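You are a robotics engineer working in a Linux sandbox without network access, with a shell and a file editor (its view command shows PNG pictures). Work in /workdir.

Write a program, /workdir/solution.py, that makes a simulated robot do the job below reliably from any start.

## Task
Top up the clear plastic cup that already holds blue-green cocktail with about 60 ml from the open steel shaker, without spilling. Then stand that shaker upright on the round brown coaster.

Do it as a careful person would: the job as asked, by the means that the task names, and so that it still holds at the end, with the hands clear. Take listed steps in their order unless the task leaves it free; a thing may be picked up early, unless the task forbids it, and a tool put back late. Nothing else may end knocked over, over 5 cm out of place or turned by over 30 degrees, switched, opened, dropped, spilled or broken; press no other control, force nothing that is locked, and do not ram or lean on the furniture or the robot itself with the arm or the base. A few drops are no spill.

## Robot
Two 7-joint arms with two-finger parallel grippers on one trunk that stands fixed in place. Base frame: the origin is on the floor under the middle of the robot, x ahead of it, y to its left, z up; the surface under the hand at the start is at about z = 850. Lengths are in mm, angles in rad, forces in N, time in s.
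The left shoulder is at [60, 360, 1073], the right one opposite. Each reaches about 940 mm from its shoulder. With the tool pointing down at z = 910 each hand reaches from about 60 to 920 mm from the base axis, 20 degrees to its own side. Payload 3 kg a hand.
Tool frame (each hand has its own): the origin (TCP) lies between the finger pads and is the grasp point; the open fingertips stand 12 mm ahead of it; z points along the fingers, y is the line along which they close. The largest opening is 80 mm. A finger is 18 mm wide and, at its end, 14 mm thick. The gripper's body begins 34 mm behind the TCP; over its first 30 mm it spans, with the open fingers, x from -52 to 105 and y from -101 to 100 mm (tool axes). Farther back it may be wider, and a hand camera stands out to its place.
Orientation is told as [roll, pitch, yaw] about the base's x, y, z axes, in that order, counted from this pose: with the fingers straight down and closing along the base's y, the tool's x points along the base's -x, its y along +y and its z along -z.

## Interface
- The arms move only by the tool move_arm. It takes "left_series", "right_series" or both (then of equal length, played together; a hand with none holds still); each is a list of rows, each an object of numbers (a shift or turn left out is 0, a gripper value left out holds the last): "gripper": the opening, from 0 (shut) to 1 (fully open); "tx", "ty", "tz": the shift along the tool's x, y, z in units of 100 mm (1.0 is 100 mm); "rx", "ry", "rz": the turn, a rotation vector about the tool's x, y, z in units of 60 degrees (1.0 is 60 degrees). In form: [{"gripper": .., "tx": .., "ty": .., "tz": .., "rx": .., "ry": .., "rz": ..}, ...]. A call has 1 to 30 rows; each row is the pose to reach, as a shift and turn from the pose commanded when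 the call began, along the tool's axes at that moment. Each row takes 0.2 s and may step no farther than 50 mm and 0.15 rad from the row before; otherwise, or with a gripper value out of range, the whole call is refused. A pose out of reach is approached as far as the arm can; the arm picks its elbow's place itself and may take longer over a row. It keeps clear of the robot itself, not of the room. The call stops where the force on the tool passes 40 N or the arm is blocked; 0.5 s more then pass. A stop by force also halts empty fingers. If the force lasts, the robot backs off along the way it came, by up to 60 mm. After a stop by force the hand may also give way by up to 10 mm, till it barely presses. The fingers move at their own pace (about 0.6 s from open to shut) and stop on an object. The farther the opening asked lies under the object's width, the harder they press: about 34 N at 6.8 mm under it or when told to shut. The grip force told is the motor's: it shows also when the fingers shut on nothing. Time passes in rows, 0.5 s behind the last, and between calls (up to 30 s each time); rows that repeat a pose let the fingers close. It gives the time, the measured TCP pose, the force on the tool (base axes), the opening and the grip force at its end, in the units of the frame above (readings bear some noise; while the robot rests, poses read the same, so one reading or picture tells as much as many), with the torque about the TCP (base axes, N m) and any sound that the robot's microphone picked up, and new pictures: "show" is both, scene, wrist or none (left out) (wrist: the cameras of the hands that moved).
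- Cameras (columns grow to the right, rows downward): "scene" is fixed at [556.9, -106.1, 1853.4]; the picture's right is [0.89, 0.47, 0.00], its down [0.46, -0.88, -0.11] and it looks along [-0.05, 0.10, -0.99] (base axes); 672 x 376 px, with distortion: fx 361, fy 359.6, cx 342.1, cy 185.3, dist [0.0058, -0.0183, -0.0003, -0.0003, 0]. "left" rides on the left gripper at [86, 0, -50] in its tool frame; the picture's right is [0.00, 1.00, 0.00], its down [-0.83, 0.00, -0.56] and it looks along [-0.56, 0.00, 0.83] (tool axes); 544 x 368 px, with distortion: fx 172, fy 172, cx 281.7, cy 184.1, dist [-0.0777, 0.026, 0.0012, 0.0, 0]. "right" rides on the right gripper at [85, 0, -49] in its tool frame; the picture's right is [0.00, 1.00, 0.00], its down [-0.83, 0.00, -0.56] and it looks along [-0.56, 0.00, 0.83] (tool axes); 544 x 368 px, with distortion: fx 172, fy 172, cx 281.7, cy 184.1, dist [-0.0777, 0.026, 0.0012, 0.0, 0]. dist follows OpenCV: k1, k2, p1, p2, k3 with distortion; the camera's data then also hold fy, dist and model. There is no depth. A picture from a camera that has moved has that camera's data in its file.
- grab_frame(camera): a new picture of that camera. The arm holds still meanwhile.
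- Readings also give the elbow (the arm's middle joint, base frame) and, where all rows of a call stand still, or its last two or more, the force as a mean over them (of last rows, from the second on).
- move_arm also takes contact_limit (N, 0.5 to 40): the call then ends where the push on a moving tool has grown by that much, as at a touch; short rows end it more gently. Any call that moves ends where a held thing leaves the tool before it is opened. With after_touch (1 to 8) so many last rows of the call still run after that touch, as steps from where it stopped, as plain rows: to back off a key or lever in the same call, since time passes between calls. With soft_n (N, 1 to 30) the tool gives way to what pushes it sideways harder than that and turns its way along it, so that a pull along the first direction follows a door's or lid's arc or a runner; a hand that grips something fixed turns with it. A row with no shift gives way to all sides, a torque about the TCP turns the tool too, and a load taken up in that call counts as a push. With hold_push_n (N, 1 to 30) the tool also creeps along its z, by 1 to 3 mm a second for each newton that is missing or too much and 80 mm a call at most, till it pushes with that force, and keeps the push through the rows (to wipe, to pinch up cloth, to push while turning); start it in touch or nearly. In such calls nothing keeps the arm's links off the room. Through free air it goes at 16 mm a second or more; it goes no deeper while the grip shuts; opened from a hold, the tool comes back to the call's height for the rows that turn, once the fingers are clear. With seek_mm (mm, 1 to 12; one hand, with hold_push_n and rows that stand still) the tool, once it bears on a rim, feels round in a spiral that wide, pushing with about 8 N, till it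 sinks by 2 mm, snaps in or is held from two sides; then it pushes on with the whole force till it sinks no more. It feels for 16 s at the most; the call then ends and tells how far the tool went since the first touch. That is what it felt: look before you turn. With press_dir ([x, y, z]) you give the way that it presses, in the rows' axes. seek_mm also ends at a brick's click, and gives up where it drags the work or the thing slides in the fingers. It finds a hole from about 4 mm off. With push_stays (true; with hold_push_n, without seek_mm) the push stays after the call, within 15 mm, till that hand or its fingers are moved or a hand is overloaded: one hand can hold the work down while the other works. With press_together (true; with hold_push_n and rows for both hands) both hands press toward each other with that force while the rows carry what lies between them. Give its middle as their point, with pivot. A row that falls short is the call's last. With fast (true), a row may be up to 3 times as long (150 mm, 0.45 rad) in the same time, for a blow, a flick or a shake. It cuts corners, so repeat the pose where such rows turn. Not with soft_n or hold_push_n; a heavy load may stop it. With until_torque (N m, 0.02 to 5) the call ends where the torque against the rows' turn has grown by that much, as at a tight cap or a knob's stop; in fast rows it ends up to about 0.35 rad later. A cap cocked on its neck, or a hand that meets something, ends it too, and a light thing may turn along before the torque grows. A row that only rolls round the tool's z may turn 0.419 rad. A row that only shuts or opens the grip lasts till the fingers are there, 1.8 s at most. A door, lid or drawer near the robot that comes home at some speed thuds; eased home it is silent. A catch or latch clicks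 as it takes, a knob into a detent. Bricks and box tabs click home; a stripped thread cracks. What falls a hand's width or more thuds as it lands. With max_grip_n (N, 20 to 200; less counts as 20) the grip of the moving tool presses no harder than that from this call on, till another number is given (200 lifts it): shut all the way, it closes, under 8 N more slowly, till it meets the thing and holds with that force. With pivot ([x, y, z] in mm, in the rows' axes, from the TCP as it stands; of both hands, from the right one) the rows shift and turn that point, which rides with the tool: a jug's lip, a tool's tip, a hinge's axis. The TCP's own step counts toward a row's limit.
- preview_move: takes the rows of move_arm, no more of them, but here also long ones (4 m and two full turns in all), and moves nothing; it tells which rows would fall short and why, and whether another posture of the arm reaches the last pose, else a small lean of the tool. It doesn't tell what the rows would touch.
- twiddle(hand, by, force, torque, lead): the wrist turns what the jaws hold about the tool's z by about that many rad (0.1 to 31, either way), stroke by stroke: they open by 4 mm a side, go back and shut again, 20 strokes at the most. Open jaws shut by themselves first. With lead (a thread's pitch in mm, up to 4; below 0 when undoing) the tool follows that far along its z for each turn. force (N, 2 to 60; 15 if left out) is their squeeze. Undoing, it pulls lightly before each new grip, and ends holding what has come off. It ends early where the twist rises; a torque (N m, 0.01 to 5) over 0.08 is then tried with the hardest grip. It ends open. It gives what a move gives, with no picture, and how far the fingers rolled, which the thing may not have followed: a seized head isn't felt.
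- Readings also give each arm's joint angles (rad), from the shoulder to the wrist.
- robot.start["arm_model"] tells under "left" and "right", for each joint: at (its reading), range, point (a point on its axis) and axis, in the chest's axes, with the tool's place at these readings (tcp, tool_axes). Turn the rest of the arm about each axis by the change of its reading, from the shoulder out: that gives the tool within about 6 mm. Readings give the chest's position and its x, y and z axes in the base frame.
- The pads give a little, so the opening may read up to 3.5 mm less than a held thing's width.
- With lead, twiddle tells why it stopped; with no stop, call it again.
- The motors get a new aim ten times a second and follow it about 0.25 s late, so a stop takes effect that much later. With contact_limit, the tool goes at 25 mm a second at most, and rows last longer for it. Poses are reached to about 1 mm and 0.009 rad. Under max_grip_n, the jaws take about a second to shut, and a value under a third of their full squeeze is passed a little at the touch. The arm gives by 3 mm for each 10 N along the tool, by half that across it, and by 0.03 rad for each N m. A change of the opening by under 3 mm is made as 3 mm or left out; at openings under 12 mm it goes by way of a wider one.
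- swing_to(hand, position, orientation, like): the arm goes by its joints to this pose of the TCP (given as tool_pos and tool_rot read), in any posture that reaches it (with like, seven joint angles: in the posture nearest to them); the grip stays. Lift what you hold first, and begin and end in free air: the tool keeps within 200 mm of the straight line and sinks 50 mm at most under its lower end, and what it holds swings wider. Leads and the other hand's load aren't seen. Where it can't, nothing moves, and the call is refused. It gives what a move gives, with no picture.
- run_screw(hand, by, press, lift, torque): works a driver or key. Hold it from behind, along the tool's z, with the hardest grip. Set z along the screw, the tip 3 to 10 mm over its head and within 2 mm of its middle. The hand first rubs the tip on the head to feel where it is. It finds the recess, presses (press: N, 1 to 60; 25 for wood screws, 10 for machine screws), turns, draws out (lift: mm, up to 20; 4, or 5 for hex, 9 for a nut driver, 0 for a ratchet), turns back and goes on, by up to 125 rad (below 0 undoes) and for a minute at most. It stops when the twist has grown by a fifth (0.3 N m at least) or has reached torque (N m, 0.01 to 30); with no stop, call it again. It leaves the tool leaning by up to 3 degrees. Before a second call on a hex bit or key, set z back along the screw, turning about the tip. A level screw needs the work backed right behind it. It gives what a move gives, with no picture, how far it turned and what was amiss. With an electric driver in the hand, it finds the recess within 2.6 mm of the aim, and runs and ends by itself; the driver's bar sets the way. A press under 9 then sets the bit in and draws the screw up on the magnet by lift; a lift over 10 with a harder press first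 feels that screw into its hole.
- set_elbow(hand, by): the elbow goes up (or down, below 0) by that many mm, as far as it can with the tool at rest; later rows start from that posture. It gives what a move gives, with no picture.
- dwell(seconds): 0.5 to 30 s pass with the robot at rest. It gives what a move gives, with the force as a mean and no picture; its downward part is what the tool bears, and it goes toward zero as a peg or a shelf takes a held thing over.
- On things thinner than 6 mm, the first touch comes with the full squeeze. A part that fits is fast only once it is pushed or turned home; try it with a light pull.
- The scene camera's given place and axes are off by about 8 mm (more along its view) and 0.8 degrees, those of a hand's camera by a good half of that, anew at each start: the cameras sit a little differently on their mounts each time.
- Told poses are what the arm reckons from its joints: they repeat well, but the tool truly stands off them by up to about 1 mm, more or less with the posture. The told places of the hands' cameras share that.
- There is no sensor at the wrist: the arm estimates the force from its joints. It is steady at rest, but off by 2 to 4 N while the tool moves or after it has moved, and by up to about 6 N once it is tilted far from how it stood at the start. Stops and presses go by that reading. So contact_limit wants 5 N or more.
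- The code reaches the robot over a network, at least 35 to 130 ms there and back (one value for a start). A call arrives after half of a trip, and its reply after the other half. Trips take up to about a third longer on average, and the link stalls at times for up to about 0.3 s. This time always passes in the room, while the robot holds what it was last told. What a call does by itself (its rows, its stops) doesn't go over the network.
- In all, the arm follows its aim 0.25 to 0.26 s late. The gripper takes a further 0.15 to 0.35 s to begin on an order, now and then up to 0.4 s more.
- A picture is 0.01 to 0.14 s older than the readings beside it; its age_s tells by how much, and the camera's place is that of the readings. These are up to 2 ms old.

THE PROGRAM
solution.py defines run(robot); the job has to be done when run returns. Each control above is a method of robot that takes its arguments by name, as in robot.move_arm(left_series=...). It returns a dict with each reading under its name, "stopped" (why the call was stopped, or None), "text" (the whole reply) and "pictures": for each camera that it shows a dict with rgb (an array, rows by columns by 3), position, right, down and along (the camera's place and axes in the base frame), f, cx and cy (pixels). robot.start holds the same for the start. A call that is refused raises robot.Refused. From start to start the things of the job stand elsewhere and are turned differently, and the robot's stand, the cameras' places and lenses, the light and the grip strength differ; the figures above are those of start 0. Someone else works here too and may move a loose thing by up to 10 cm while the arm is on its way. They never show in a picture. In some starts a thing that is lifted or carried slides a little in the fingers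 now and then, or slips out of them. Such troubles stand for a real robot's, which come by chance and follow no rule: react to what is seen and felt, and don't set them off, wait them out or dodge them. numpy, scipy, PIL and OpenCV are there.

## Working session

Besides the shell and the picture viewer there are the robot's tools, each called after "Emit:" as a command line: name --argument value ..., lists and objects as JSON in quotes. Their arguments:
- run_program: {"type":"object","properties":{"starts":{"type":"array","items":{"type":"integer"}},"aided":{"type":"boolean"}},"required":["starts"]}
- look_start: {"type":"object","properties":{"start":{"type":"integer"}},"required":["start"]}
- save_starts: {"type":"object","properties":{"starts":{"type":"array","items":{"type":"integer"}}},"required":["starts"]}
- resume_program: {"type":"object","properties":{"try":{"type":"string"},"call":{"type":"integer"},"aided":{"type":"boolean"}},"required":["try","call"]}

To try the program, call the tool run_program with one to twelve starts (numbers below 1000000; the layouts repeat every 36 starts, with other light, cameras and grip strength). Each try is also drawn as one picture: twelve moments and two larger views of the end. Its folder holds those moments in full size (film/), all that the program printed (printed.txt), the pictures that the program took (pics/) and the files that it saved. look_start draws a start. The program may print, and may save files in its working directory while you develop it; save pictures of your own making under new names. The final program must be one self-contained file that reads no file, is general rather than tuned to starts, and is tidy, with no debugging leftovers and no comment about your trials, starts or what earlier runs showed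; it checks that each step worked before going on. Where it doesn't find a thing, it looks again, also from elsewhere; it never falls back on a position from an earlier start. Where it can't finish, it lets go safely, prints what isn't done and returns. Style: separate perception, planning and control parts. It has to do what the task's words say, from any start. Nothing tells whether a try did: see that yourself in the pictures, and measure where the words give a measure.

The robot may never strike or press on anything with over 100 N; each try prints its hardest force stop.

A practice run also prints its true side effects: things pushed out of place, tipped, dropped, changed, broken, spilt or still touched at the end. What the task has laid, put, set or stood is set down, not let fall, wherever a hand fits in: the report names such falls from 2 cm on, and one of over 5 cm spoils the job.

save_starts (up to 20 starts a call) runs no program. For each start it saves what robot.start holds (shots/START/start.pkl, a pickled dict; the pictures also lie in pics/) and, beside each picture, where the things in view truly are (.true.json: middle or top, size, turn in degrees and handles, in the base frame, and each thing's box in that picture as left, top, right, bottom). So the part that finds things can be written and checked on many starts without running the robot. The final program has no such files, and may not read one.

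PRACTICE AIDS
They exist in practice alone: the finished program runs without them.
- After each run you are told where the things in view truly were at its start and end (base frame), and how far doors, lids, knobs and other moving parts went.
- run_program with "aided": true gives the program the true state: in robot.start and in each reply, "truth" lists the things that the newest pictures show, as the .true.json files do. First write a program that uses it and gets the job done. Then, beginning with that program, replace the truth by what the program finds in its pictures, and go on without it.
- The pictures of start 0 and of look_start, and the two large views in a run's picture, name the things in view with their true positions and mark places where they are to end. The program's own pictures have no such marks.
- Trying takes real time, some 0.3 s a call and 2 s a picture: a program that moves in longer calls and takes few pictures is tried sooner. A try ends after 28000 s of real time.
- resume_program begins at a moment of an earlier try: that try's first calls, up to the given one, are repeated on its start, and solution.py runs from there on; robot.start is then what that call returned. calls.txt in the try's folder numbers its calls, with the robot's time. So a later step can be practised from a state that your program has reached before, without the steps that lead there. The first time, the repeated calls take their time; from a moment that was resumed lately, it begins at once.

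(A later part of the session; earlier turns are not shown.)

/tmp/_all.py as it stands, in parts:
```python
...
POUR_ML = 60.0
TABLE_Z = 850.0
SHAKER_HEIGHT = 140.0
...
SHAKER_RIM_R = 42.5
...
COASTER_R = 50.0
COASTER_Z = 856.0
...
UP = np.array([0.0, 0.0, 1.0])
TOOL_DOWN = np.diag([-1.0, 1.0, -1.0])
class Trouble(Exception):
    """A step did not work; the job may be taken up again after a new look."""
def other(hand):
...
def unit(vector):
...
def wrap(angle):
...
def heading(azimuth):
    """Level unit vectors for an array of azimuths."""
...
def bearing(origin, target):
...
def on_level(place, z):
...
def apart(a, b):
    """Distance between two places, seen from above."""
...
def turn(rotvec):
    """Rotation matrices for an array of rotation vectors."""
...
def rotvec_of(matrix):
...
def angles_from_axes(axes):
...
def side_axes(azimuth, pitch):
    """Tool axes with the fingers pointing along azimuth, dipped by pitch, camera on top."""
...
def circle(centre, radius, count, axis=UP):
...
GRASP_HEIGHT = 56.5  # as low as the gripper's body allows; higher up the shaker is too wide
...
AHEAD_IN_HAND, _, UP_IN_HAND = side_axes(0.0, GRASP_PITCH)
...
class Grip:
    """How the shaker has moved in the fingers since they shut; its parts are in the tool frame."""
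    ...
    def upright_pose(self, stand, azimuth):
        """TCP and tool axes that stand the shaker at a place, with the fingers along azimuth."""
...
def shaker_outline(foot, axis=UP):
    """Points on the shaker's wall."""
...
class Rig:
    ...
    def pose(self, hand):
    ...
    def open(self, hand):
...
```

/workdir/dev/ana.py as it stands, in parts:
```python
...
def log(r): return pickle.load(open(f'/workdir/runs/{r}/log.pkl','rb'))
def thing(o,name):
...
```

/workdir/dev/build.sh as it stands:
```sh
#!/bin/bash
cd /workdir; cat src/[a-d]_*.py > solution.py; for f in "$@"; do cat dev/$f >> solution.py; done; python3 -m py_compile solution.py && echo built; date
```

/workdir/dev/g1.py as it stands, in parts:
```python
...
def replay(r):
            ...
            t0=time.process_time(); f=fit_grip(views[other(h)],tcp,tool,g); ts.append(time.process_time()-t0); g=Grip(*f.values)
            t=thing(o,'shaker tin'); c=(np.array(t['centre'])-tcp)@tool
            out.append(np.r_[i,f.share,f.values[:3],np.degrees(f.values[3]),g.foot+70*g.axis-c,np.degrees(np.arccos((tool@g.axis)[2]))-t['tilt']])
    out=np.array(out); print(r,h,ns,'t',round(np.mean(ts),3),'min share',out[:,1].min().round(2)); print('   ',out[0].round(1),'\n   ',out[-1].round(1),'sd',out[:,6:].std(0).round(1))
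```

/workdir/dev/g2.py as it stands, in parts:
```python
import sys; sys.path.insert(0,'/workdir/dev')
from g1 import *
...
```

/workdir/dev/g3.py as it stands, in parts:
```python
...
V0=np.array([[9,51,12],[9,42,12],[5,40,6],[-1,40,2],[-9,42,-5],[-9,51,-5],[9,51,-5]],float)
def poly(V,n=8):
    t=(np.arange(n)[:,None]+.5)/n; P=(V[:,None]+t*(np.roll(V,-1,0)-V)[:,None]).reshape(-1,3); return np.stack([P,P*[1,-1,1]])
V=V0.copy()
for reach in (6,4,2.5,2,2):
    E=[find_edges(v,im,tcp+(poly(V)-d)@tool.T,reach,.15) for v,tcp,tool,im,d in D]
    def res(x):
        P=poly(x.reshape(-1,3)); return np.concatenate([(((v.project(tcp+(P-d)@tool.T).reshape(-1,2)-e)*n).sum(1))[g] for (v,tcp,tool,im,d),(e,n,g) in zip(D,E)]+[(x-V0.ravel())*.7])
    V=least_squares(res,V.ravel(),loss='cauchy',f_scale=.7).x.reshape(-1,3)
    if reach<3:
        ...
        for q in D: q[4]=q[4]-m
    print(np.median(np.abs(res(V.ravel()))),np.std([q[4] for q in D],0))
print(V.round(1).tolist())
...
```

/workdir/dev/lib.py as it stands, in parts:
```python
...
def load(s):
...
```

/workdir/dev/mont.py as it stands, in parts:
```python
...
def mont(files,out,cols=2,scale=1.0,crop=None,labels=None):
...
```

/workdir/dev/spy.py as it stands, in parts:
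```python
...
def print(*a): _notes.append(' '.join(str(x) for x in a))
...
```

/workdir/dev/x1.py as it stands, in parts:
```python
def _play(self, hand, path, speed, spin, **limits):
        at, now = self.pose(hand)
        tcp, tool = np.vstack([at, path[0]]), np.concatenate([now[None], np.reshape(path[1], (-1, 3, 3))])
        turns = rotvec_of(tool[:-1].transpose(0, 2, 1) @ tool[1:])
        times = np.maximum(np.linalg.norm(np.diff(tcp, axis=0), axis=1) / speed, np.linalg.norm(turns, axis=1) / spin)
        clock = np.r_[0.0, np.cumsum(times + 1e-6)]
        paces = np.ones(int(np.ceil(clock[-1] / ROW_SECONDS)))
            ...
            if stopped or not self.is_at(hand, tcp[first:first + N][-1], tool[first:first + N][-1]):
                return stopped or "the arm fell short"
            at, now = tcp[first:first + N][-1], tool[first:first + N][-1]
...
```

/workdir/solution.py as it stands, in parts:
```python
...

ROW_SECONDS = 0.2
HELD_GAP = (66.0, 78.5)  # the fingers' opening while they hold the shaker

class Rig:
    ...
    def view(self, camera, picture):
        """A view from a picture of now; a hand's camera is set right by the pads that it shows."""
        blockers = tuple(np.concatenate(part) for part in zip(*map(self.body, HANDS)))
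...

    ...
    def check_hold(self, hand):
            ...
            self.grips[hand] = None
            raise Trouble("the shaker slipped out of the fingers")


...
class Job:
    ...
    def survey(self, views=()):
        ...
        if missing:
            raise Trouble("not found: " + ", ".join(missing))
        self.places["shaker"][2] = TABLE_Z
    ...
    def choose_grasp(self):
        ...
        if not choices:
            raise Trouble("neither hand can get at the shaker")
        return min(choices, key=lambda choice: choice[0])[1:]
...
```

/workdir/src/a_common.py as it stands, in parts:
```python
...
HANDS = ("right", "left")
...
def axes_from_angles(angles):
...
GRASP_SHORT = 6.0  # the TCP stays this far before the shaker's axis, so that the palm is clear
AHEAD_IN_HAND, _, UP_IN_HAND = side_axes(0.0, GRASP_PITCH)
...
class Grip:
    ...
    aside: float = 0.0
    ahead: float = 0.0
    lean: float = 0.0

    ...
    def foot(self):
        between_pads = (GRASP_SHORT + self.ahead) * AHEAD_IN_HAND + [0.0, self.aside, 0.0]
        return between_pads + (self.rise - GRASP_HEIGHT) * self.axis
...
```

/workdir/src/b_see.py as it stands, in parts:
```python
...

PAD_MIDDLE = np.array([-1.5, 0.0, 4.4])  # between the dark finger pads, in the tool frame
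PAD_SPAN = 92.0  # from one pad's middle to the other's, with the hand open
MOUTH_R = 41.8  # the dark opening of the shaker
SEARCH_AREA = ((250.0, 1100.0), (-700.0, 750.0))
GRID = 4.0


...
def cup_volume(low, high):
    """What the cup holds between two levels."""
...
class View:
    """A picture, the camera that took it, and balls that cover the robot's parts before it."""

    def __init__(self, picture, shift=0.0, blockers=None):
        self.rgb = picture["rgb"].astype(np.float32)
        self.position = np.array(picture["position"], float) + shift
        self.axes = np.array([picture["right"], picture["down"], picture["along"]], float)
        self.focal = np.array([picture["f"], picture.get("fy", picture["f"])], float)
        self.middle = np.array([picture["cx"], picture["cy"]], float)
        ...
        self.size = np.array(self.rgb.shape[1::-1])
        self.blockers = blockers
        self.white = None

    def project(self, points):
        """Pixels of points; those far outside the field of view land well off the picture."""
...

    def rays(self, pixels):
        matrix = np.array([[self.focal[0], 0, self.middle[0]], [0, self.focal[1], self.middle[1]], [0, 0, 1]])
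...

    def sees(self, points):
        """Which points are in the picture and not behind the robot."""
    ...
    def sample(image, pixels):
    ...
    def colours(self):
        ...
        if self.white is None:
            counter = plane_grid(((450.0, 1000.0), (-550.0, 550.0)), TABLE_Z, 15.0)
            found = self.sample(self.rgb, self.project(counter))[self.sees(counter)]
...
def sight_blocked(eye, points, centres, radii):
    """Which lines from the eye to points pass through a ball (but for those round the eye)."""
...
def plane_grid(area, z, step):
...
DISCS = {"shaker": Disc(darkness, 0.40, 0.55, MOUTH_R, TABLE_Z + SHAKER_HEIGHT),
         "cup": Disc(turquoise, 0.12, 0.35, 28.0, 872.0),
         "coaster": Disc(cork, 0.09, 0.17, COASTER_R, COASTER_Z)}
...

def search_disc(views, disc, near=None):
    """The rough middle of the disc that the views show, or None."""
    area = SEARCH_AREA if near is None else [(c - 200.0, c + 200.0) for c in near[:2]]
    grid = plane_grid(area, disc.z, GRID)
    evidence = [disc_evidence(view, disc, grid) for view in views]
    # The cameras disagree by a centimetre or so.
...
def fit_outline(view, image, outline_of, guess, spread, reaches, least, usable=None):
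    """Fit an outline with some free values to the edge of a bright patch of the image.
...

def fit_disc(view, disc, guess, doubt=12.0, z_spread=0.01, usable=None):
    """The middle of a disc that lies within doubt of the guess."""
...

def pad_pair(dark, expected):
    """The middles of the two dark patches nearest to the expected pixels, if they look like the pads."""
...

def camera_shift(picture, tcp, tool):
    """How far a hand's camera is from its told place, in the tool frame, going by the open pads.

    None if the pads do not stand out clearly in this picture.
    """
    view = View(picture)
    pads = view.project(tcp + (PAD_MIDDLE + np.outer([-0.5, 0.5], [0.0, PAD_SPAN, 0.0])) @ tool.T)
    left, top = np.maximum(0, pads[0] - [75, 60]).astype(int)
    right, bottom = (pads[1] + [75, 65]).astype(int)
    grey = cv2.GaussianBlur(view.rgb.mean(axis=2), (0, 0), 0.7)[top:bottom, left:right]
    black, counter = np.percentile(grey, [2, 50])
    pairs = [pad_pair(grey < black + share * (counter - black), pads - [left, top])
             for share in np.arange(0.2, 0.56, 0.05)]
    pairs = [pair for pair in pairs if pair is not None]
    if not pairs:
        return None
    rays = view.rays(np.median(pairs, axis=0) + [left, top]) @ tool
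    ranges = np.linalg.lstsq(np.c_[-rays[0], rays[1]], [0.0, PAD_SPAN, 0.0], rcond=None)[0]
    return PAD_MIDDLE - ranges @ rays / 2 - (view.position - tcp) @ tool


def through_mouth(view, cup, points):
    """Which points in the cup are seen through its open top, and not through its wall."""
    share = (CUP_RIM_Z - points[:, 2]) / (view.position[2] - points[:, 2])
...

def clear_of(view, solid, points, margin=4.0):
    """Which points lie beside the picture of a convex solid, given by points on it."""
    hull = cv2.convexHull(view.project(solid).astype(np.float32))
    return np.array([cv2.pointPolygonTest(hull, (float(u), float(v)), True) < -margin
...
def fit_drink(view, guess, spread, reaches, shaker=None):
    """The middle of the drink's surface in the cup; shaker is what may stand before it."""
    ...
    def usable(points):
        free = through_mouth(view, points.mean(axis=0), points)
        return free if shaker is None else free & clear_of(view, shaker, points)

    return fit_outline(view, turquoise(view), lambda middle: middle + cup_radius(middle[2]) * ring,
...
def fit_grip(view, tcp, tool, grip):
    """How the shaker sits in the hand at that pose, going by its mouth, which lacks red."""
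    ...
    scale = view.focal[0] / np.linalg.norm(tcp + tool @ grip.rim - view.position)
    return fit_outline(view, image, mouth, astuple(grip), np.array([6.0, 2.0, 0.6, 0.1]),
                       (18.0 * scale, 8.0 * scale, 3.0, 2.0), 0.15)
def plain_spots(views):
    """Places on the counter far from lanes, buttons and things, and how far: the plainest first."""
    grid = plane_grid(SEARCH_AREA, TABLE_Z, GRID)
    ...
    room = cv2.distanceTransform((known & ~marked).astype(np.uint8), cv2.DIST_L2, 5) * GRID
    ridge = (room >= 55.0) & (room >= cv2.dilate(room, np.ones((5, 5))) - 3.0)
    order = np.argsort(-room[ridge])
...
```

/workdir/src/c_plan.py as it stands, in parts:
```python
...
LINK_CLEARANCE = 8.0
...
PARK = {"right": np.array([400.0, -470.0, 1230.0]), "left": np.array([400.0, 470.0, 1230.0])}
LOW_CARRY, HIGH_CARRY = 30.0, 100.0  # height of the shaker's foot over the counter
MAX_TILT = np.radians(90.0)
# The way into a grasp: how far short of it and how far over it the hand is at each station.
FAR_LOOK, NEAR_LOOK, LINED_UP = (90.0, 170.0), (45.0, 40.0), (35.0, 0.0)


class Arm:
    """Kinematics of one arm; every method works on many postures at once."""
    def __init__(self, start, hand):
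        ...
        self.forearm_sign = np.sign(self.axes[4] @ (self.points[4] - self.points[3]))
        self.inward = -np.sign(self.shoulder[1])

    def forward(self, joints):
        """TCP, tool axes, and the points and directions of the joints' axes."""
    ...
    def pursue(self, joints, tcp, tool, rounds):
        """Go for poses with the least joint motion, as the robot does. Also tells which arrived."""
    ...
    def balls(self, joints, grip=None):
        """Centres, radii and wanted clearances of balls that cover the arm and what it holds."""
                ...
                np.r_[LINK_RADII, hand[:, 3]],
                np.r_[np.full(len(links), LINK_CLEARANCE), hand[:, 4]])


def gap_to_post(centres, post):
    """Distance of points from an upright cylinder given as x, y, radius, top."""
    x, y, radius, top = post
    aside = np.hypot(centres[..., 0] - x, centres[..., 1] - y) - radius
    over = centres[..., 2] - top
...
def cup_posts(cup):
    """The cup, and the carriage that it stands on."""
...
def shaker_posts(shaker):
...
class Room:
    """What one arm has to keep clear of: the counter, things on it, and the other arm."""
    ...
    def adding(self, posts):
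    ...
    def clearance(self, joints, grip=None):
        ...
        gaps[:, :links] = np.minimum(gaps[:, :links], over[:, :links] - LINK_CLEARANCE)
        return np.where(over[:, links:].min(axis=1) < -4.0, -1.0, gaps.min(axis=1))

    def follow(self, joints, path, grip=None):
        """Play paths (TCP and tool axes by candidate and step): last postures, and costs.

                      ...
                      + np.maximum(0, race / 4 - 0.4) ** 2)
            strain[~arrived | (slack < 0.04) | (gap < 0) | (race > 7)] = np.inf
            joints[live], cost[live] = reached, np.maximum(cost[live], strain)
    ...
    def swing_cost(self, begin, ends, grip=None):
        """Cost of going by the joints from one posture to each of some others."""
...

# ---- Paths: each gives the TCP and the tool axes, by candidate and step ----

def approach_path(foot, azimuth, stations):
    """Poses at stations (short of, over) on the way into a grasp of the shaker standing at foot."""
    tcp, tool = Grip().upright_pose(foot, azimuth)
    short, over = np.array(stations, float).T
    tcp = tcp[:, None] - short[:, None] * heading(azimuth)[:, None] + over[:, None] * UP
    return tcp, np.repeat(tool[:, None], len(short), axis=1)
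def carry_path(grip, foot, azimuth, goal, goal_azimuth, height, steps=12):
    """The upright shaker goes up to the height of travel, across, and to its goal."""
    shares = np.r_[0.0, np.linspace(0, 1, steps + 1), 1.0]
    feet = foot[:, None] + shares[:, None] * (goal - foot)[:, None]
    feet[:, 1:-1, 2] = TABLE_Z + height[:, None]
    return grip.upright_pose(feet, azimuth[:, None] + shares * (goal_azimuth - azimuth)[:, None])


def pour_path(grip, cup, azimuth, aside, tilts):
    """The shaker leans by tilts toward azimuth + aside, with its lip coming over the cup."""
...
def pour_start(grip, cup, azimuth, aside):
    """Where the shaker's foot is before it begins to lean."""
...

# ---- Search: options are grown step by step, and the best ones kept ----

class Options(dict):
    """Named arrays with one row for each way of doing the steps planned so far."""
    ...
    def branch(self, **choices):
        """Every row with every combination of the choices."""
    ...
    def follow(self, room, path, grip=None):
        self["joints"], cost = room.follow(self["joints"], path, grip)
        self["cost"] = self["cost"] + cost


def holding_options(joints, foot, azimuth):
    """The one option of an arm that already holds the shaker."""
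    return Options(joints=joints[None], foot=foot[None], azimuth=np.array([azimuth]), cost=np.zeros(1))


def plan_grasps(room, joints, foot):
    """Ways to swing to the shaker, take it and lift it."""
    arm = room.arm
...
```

View /tmp/a.png

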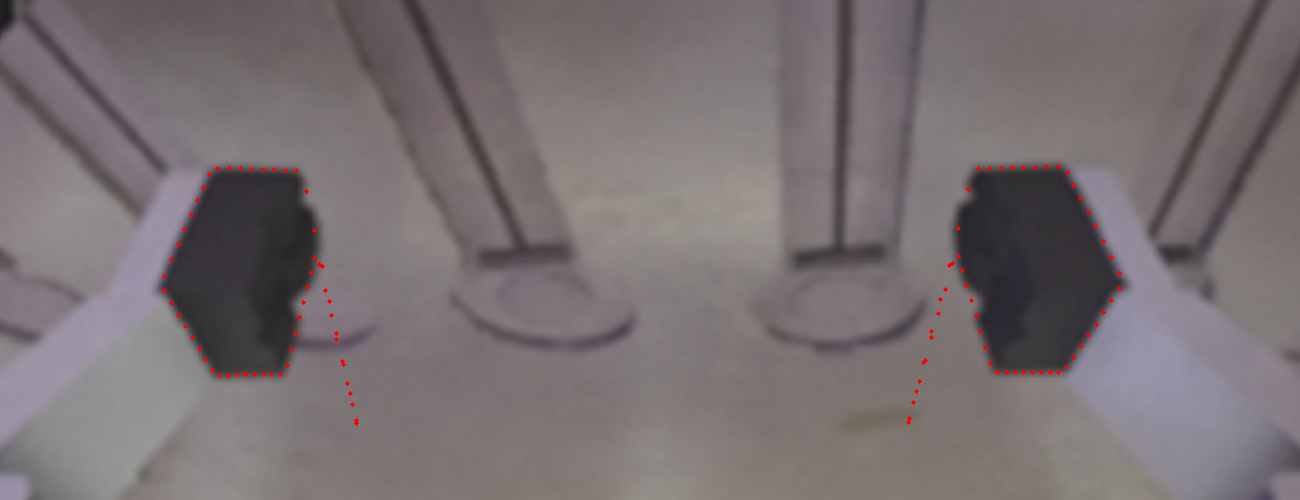

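```bash
cd /workdir; python3 - <<'E'
s=open('dev/g3.py').read()
i=s.index('V0='); j=s.index('def poly')
s=s[:i]+'''def mk(x):
    x0,x1,yi,yo,z0,z1,yb,zb=x
    return np.array([[x1,yo,z1],[x1,yi,z1],[2,yb,zb],[x0,yi,z0],[x0,yo,z0],[x1,yo,z0]],float)
X=np.array([-10,8,41.5,50,-4,12,39,7.]); V0=mk(X)
'''+s[j:]
s=s.replace("P=poly(x.reshape(-1,3))","P=poly(mk(x))").replace("+[(x-V0.ravel())*.7]","").replace("V=least_squares(res,V.ravel(),loss='cauchy',f_scale=.7).x.reshape(-1,3)","X=least_squares(res,X,loss='cauchy',f_scale=.7).x; V=mk(X)").replace("res(V.ravel())","res(X)").replace('(6,4,2.5,2,2)','(4,2.5,2,2)')
open('dev/g3.py','w').write(s)
E
OMP_NUM_THREADS=1 python3 dev/g3.py
```

```text
0.351350058842529 [0. 0. 0.]
0.31144200713810766 [0.19 0.06 0.17]
0.28745961786837876 [0.18 0.07 0.17]
0.2832345766544304 [0.19 0.07 0.18]
[[8.1, 49.7, 11.1], [8.1, 40.9, 11.1], [2.0, 36.6, 7.8], [-10.8, 40.9, -3.3], [-10.8, 49.7, -3.3], [8.1, 49.7, -3.3]]
```

```bash
cd /workdir; python3 - <<'E'
p='src/b_see.py'; s=open(p).read()
i=s.index('def pad_pair'); j=s.index('def through_mouth')
s=s[:i]+'''def camera_shift(picture, tcp, tool):
    """How far a hand's camera is from its told place, in the tool frame, going by the open pads.

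    None if the pads do not stand out clearly in this picture.
    """
    view = View(picture)
    image = -np.log(cv2.GaussianBlur(view.rgb.mean(axis=2), (0, 0), 0.7) + 10.0)
    sides = np.roll(PAD_CORNERS, -1, axis=0) - PAD_CORNERS
    pad = (PAD_CORNERS[:, None] + (np.arange(6)[:, None] + 0.5) / 6 * sides[:, None]).reshape(-1, 3)

    def pads(shift, size=1.0):
        outline = pad.mean(axis=0) + size * (pad - pad.mean(axis=0))
        return tcp + (np.stack([outline, outline * [1, -1, 1]]) - shift) @ tool.T

    shifts = np.mgrid[-14:15:2, -10:11:2, -16:17:2].reshape(3, -1).T.astype(float)
    inside, outside = (view.sample(image, view.project(pads(shifts[:, None, None], size)).reshape(len(shifts), -1, 2))
                       for size in (0.75, 1.25))
    rough = shifts[np.clip(inside - outside, -0.5, 0.5).mean(axis=1).argmax()]
    fit = fit_outline(view, image, pads, rough, np.full(3, 10.0), (3.0, 2.0), 0.12)
    return fit.values if fit.share > 0.65 else None


'''+s[j:]
i=s.index('PAD_MIDDLE ='); j=s.index('MOUTH_R =')
s=s[:i]+'''# The outline of an open finger's dark pad as the hand's camera sees it, in the tool frame.
PAD_CORNERS = np.array([(8.1, 49.7, 11.1), (8.1, 40.9, 11.1), (2.0, 36.6, 7.8),
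                        (-10.8, 40.9, -3.3), (-10.8, 49.7, -3.3), (8.1, 49.7, -3.3)])
'''+s[j:]
s=s.replace("np.array([6.0, 2.0, 0.6, 0.1])","np.array([6.0, 2.0, 0.1])")
open(p,'w').write(s)
p='src/a_common.py'; s=open(p).read()
s=s.replace("    ahead: float = 0.0\n","").replace("(GRASP_SHORT + self.ahead) * AHEAD_IN_HAND","GRASP_SHORT * AHEAD_IN_HAND")
open(p,'w').write(s)
E
sed -i 's/f.values\[:3\],np.degrees(f.values\[3\])/f.values[:2],np.degrees(f.values[2])/; s/out\[:,6:\]/out[:,5:]/' dev/g1.py
export OMP_NUM_THREADS=1; python3 dev/g2.py $(cd runs; ls -d 009_* | sort -V); cat > dev/g4.py <<'E'
import sys; sys.path.insert(0,'/workdir/dev')
from g1 import *
E={8:[],10:[]}
for r in sys.argv[1:]:
    for i,n,kw,o,rig,views in replay(r):
        if i in E:
            h=kw['camera']; t=np.array(thing(o,'shaker tin')['centre'])+[0,0,70]; tcp,tool=rig.pose(h)
            f=fit_disc(views[h],DISCS['shaker'],t,doubt=6,z_spread=5.); E[i].append((f.values-t)@tool)
        if i>10: break
for k,v in E.items(): print(k,np.mean(v,0),np.std(v,0),np.abs(v).max(0))
E
python3 dev/g4.py $(cd runs; ls -d 008_* 009_*); python3 - <<'E'
import sys; sys.path.insert(0,'/workdir/dev')
from lib import *
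S=[];t0=time.time()
for s in range(72):
    st,_=load(s)
    for h in HANDS:
        x=camera_shift(st['pictures'][h],np.array(st[h+'_tool_pos']),axes_from_angles(st[h+'_tool_rot']))
        if x is not None: S.append(x)
print(len(S),np.mean(S,0),np.std(S,0),np.abs(S).max(0),(time.time()-t0)/144)
E
```

```text
009_start6 right:0,4,8,10,14x,93 sd[0.4 0.2 0.2] left:0x,5,24,26,79 sd[0.4 0.5 0.4]
009_start7 right:0,4,24,26,80 sd[0.1 0.3 0. ] left:0,5,8,10,14x,94 sd[0.4 0.3 0.2]
009_start8 right:0,4,23,25,81 sd[0.3 0.3 0.2] left:0,5,8,10,14x,95 sd[0.2 0.2 0.4]
009_start9 right:0,4,24,26,77 sd[0.3 0.4 0.3] left:0,5,8,10,14x,90x sd[0.2 0.4 0.2]
009_start10 right:0,4,8,10,14x,93 sd[0.1 0.3 0.3] left:0,5,24,26,79 sd[0.3 0.1 0.2]
009_start12 right:0,4,25,27,80 sd[0.3 0.3 0.1] left:0,5,8,10,14x,94 sd[0.3 0.2 0.2]
009_start13 right:0,4,25,27,79 sd[0.3 0.2 0.3] left:0,5,8,10,14x,93 sd[0.2 0.3 0.4]
009_start14 right:0,4,26,28,78 sd[0.4 0.3 0.3] left:0,5,8,10,14x,89 sd[0.2 0.4 0.5]
009_start15 right:0,4,25,27,77 sd[0.2 0.2 0.3] left:0,5,8,10,14x,89 sd[0.2 0.5 0.1]
009_start16 right:0,4,25,27,81 sd[0.2 0.2 0.3] left:0,5,8,10,14x,93 sd[0.1 0.3 0.2]
009_start17 right:0,4,24,26,72 sd[0.3 0.1 0.2] left:0,5,8,10,14x,85 sd[0.2 0.2 0.3]
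009_start18 right:0,4,27,29x,78 sd[0.1 0.3 0.2] left:0,5,8,10x,14x,93 sd[0.1 0.1 0.3]
8 [ 1.83 -0.46 -0.78] [1.01 0.8  0.73] [3.69 2.21 1.95]
10 [ 0.92 -0.3  -1.13] [0.52 0.66 0.61] [2.19 1.14 2.25]
124 [ 0.01  0.25 -0.13] [3.83 2.83 5.06] [11.43  8.57 11.64] 0.06695008112324609
```

```bash
cd /workdir; sed -i 's/^MOUTH_R = 41.8/MOUTH_R = 42.2/' src/b_see.py; export OMP_NUM_THREADS=1; python3 dev/g4.py $(cd runs; ls -d 008_* 009_*); python3 dev/g1.py 009_start{8,14,15,17,18} ; cat > dev/g5.py <<'E'
import sys; sys.path.insert(0,'/workdir/dev')
from g1 import *
ims=[]
for r in sys.argv[1:]:
    V=[]
    for i,n,kw,o,rig,views in replay(r):
        if i in (3,4,5): V+=list(views.values())
        if i>5: break
    P,room=plain_spots(V); im=V[0].rgb[...,::-1].astype(np.uint8).copy()
    for p,q in zip(P,room): cv2.circle(im,tuple(V[0].project(p).astype(int)),1,(0,int(min(255,(q-55)*6)),255),-1)
    ims.append(im); print(len(P),P[:2],room[:2])
mont(ims,'/tmp/a.png',2,1)
E
python3 dev/g5.py 009_start{6,7,13,17}; cat dev/fake.py
```

```text
8 [ 0.28 -0.46  0.69] [1.02 0.81 0.73] [2.19 2.28 2.34]
10 [ 0.55 -0.29 -0.19] [0.52 0.66 0.62] [1.8  1.16 1.33]
009_start8 [] {'right': 2, 'left': 4} t 0.02 min share 0.91
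    [34.   1.  -1.4  0.2  1.5 -1.9 -0.2 -2.1  0.3] 
    [70.   0.9 -1.2  0.1  1.6 -1.3  0.8 -1.7  0.8] sd [0.3 0.4 0.3 0.3]
009_start14 [] {'right': 2, 'left': 4} t 0.022 min share 0.5
    [35.   0.5 -1.3  2.2  2.  -1.9  1.9 -1.6  1.4] 
    [67.   0.6  0.9  2.2  2.2  0.1  1.6 -1.9  2.1] sd [0.9 0.3 0.4 0.3]
009_start15 [] {'right': 2, 'left': 4} t 0.021 min share 0.42
    [ 34.    0.4 -31.1  -0.1   5.1  -2.7  -0.6  -1.3   1.2] 
    [ 66.    0.5 -27.3   0.9   4.2  -2.1   0.5  -2.5   2.6] sd [0.5 0.6 0.9 0.5]
009_start17 [] {'right': 2, 'left': 4} t 0.023 min share 0.53
    [33.   0.5  4.8  0.4  6.7 -0.2  0.4 -2.3  0.8] 
    [61.   0.6  4.5  0.7  6.9 -0.8  0.4 -2.4  1.2] sd [0.3 0.2 0.2 0.2]
009_start18 [] {'right': 2, 'left': 3} t 0.022 min share 0.51
    [37.   0.5  1.1 -0.2  4.7 -0.5 -0.2 -1.   0.4] 
    [67.   0.6  7.7 -0.3  8.2 -0.5 -0.2 -1.1  1.6] sd [0.4 0.3 0.6 0.4]
460 [[1098. -700.  850.]
 [1094. -700.  850.]] [259.67 257.25]
333 [[ 566. -700.  850.]
 [ 562. -700.  850.]] [123.03 122.24]
760 [[1098. -700.  850.]
 [1094. -700.  850.]] [213.33 212.54]
716 [[ 606. -700.  850.]
 [ 602. -700.  850.]] [143.09 142.3 ]
# kinematic stand-in for the robot, to test the planning and the flow offline with given places
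from lib import *
class Refused(Exception): pass
class Fake:
    Refused=Refused
    def __init__(s,st):
        s.start=st; s.s=dict(st); s.arms={h:Arm(st,h) for h in HANDS}; s.s['pictures']={}
    def setq(s,h,q):
        p,R=s.arms[h].forward(q[None])[:2]; s.s[h+'_joint angles']=q; s.s[h+'_tool_pos']=p[0]; s.s[h+'_tool_rot']=angles_from_axes(R[0]); return dict(s.s)
    def swing_to(s,hand,position,orientation,like): return s.setq(hand,np.array(like))
    def grab_frame(s,camera): return dict(s.s,pictures={camera:s.start['pictures'][camera]})
    def move_arm(s,**kw):
        for h in HANDS:
            if h+'_series' in kw:
                q=np.array(s.s[h+'_joint angles'])[None]; p,R=[a[0] for a in s.arms[h].forward(q)[:2]]; prev=np.zeros(6)
                assert len(kw[h+'_series'])<=30
                for r in kw[h+'_series']:
                    v=np.array([r.get(k,0) for k in ('tx','ty','tz','rx','ry','rz')])*np.repeat([100,np.pi/3],3)
                    assert np.linalg.norm(v[:3]-prev[:3])<50 and np.linalg.norm(v[3:]-prev[3:])<.15; prev=v
                    q=s.arms[h].pursue(q,(p+R@v[:3])[None],(R@turn(v[3:]))[None],4)[0]
                    if 'gripper' in r: s.s[h+'_finger_gap']=79.9 if r['gripper'] else 75.
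                    s.s['time']+=.2
                s.setq(h,q[0])
        return dict(s.s)
```

View /tmp/a.png

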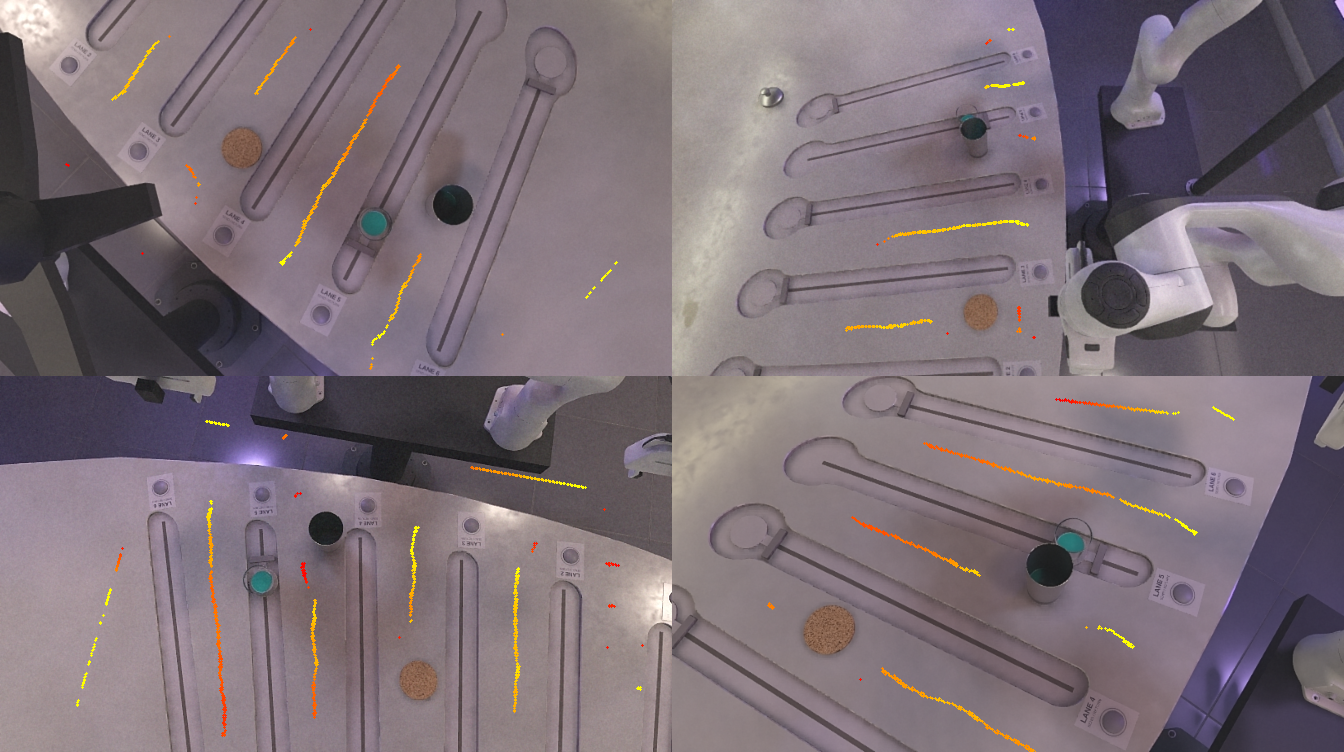

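```bash
cd /workdir; python3 - <<'E'
# ---------------- perception ----------------
p='src/b_see.py'; s=open(p).read()
s=s.replace("GRID = 4.0\n","COUNTER_AREA = ((500.0, 1000.0), (-500.0, 500.0))  # surely on the counter\nGRID = 4.0\n")
s=s.replace("plane_grid(((450.0, 1000.0), (-550.0, 550.0)), TABLE_Z, 15.0)","plane_grid(COUNTER_AREA, TABLE_Z, 15.0)")
s=s.replace('''    """A picture, the camera that took it, and balls that cover the robot's parts before it."""

    def __init__(self, picture, shift=0.0, blockers=None):
''','''    """A picture, the camera that took it, and balls that cover the robot's parts before it.

    error is how far off a place seen in it may be, as a share of its distance.
    """

    def __init__(self, picture, shift=0.0, blockers=None, error=0.03):
''').replace("        self.blockers = blockers\n","        self.blockers, self.error = blockers, error\n")
i=s.index("    def rays("); j=s.index("    def sees(")
s=s[:i]+'''    def doubt(self, point):
        return self.error * np.linalg.norm(point - self.position)

'''+s[j:]
s=s.replace('''def search_disc(views, disc, near=None):
    """The rough middle of the disc that the views show, or None."""
    area = SEARCH_AREA if near is None else [(c - 200.0, c + 200.0) for c in near[:2]]
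    grid = plane_grid(area, disc.z, GRID)
''','''def search_disc(views, disc):
    """The rough middle of the disc that the views show, or None."""
    grid = plane_grid(SEARCH_AREA, disc.z, GRID)
''')
i=s.index("def fit_disc("); j=s.index("def camera_shift")
s=s[:i]+'''def fit_disc(view, disc, guess, doubt, shaker=None, z_spread=0.01):
    """The middle of a disc that lies within doubt of the guess; shaker is what may stand before it."""
    ring = circle(np.zeros(3), disc.radius, 90)
    reach = max(3.0, doubt * view.focal[0] / np.linalg.norm(guess - view.position))
    return fit_outline(view, disc.colour(view), lambda middle: middle + ring, guess,
                       np.array([50.0, 50.0, z_spread]), (reach, max(2.5, reach / 2), 2.5, 2.0),
                       0.5 * (disc.sure - disc.faint), lambda points: clear_of(view, shaker, points, 2.0))


@dataclass
class Sighting:
    place: np.ndarray
    doubt: float


def find_disc(views, disc, expected=None, shaker=None):
    """Where the views show a disc, or None. One that is mostly hidden is only found where expected."""
    rough = search_disc(views, disc)
    for guess in (rough, expected):
        if guess is not None:
            for view in sorted(views, key=lambda view: view.doubt(guess)):
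                fit = fit_disc(view, disc, on_level(guess, disc.z), 10.0 + 0.4 * view.doubt(guess), shaker)
                if fit.share > (0.45 if shaker is None else 0.3):
                    return Sighting(fit.values, view.doubt(guess))
    return None if rough is None else Sighting(rough, 35.0)


'''+s[j:]
s=s.replace('''def clear_of(view, solid, points, margin=4.0):
    """Which points lie beside the picture of a convex solid, given by points on it."""
''','''def clear_of(view, solid, points, margin):
    """Which points lie by margin pixels beside the picture of a convex solid, given by points on it."""
    if solid is None:
        return np.ones(len(points), bool)
''')
s=s.replace('''        free = through_mouth(view, points.mean(axis=0), points)
        return free if shaker is None else free & clear_of(view, shaker, points)
''','''        return through_mouth(view, points.mean(axis=0), points) & clear_of(view, shaker, points, 4.0)
''')
i=s.index("    ridge = (room")
s=s[:i]+'''    lowest, highest = np.transpose(COUNTER_AREA)
    inside = ((grid[..., :2] > lowest) & (grid[..., :2] < highest)).all(axis=-1)
    ridge = inside & (room >= 55.0) & (room >= cv2.dilate(room, np.ones((5, 5))) - 3.0)
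    spots = []
    for spot in grid[ridge][np.argsort(-room[ridge])]:
        if all(apart(spot, taken) > 80.0 for taken in spots):
            spots.append(spot)
    return spots
'''
s=s.replace('far from lanes, buttons and things, and how far: the plainest first."""','that are well clear of lanes, buttons and things."""')
open(p,'w').write(s)

# ---------------- planning ----------------
p='src/c_plan.py'; s=open(p).read()
s=s.replace("MAX_TILT = np.radians(90.0)","MAX_TILT = np.radians(92.0)")
s=s.replace('''FAR_LOOK, NEAR_LOOK, LINED_UP = (90.0, 170.0), (45.0, 40.0), (35.0, 0.0)
''','''FAR_LOOK, NEAR_LOOK, LINED_UP = (90.0, 170.0), (45.0, 40.0), (35.0, 0.0)
WAY_OUT = [LINED_UP, NEAR_LOOK, (60.0, 80.0), (75.0, 125.0), FAR_LOOK]
WAY_IN = WAY_OUT[::-1] + [(0.0, 0.0)]
''')
s=s.replace('''        self.inward = -np.sign(self.shoulder[1])
''','''        self.inward = -np.sign(self.shoulder[1])
        self.rest = self.pursue(self.zero[None], PARK[hand][None], TOOL_DOWN[None], 40)[0][0]
''')
s=s.replace('''                np.r_[np.full(len(links), LINK_CLEARANCE), hand[:, 4]])
''','''                np.r_[np.full(len(links), LINK_CLEARANCE), hand[:, 4]])

    def body(self, postures, grip=None):
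        """Centres and radii of balls that cover the arm in all of some postures."""
        centres, radii, _ = self.balls(np.atleast_2d(postures), grip)
        return centres.reshape(-1, 3), np.tile(radii, len(centres))
''')
s=s.replace('''    shares = np.r_[0.0, np.linspace(0, 1, steps + 1), 1.0]
    feet = foot[:, None] + shares[:, None] * (goal - foot)[:, None]
    feet[:, 1:-1, 2] = TABLE_Z + height[:, None]
    return grip.upright_pose(feet, azimuth[:, None] + shares * (goal_azimuth - azimuth)[:, None])
''','''    shares = np.r_[np.linspace(0, 1, steps + 1), 1.0]
    feet = foot[:, None] + shares[:, None] * (goal - foot)[:, None]
    feet[:, :-1, 2] = TABLE_Z + height[:, None]
    return grip.upright_pose(feet, azimuth[:, None] + shares * wrap(goal_azimuth - azimuth)[:, None])
''')
s=s.replace('''        self["cost"] = self["cost"] + cost

''','''        self["cost"] = self["cost"] + cost

    def carry(self, room, grip, goal, azimuth, height, steps):
        """Go on by carrying the shaker to a goal. Lifting it from where it is needs no check."""
        tcp, tool = carry_path(grip, self["foot"], self["azimuth"], goal, azimuth, height, steps)
        self.follow(room, (tcp[:, 1:], tool[:, 1:]), grip)
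        self["cost"] += 0.25 * (height > LOW_CARRY) + 0.05 * np.abs(wrap(azimuth - self["azimuth"]))
        self["foot"], self["azimuth"] = goal, azimuth

''')
i=s.index("def plan_grasps")
s=s[:i]+'''def plan_grasps(room, foot):
    """Ways to swing from rest to the shaker and take it."""
    arm = room.arm
    azimuths = bearing(arm.shoulder, foot) + np.radians(np.arange(-120, 121, 10))
    tcp, tool = approach_path(foot, azimuths, [FAR_LOOK])
    index, postures = arm.postures(tcp[:, 0], tool[:, 0], 40)
    options = Options(joints=postures, entry=postures, grasp=azimuths[index], azimuth=azimuths[index],
                      foot=np.tile(foot, (len(index), 1)), cost=np.zeros(len(index)))
    options.follow(room, approach_path(foot, options["grasp"], WAY_IN + [(0.0, LOW_CARRY)]))
    options = options.best()
    if not len(options):
        return options
    options["cost"] += room.adding(shaker_posts(foot)).swing_cost(arm.rest, options["entry"])
    options["elbow"] = np.round(options["joints"][:, [0, 4]] @ [1.0, 0.01] * 2)
    return options.best(per=("grasp", "elbow")).best(48, per=("grasp",), each=4)


def plan_pours(room, options, grip, cup, watcher_shoulder):
    """Ways to go on by carrying the shaker to the cup and leaning it toward the watching arm."""
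    azimuths = bearing(room.arm.shoulder, cup) + np.radians(np.arange(-90, 91, 15))
    options = options.branch(pour=azimuths, aside=np.radians([-90, -75, -60, -45, 45, 60, 75, 90]),
                             to_cup=[LOW_CARRY, HIGH_CARRY])
    away = np.abs(wrap(options["pour"] + options["aside"] - bearing(cup, watcher_shoulder)))
    options["cost"] += 0.3 * np.maximum(0, away - 1.2) + 0.3 * np.abs(np.abs(options["aside"]) - 1.25)
    options = options.rows((away < np.radians(125)) & (np.abs(wrap(options["pour"] - options["azimuth"])) < 2.2))
    options.carry(room, grip, pour_start(grip, cup, options["pour"], options["aside"]), options["pour"],
                  options["to_cup"], 8)
    options = options.best(900)
    options["upright"] = options["joints"]
    tilts = np.linspace(0, MAX_TILT, 10)[1:]
    options.follow(room, pour_path(grip, cup, options["pour"], options["aside"], tilts), grip)
    options["joints"] = options["upright"]
    return options.best()


def plan_placings(room, options, grip, spot):
    """Ways to go on by standing the shaker on the spot, letting go and drawing back."""
    azimuths = bearing(room.arm.shoulder, spot) + np.radians(np.arange(-100, 101, 10))
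    options = options.branch(place=azimuths, to_spot=[LOW_CARRY, HIGH_CARRY])
    options.carry(room, grip, np.tile(spot, (len(options), 1)), options["place"], options["to_spot"], 12)
    options = options.best(300)
    options["placed"] = options["joints"]
    options.follow(room, approach_path(spot, options["place"], WAY_OUT))
    return options.best()


@dataclass
class Course:
    """A way to take the shaker, and how many of the steps after that this hand cannot do."""

    hand: str
    plan: Options
    left_over: int


def plan_course(arms, foot, cup, coaster, pouring):
    """The grasp from which one hand gets farthest with what is still to do, or None."""
    courses = []
    for hand, arm in arms.items():
        rival = arms[other(hand)]
        room = Room(arm, cup_posts(cup), rival.body(rival.rest))
        steps = [lambda ways: plan_placings(room, ways, Grip(), coaster)]
        if pouring:
            steps.insert(0, lambda ways: plan_pours(room, ways, Grip(), cup, rival.shoulder)
                         .best(40, per=("pour", "aside"), each=2))
        options = plan_grasps(room, foot)
        while steps and len(options):
            further = steps[0](options)
            if not len(further):
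                break
            options, steps = further, steps[1:]
        if len(options):
            courses.append(Course(hand, options.rows([0]), len(steps)))
    return min(courses, key=lambda course: (course.left_over, course.plan["cost"][0]), default=None)


def postures_along(arm, joints, path):
    """The postures of an arm at the steps of one path."""
    postures = [joints]
    for tcp, tool in zip(*path):
        postures.append(arm.pursue(postures[-1][None], tcp[None], tool[None], 6)[0][0])
    return np.array(postures)


@dataclass
class Subject:
    """What a camera is to look at: a target, points that should show, and from where to look."""

    target: np.ndarray
    sights: np.ndarray
    side: float
    ranges: tuple
    dips: tuple


@dataclass
class Lookout:
    """Where a free hand watches from, and the posture and pose over it by which it comes and goes."""

    entry: np.ndarray
    above: tuple
    post: tuple


def plan_lookout(room, mount, subject, blockers):
    """A pose from which the camera (mount: its place and axes in the tool frame) sees the subject, or None."""
    stances = ((12, 1), (24, 1), (40, 1), (65, -1), (85, -1))  # the fingers' dip; camera on top or beneath
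    options = Options(cost=np.zeros(1)).branch(
        off_side=np.radians(np.arange(-80, 81, 16)), range=subject.ranges, dip=np.radians(subject.dips),
        stance=np.arange(len(stances)), squint=np.radians([-25, 0, 25]))
    side, dip = subject.side + options["off_side"], options["dip"][:, None]
    tools = [side_axes(side + np.pi + options["squint"], np.radians(pitch)) * [roll, roll, 1] for pitch, roll in stances]
    tool = options["tool"] = np.array(tools)[options["stance"], np.arange(len(options))]
    eyes = subject.target + options["range"][:, None] * (heading(side) * np.cos(dip) + UP * np.sin(dip))
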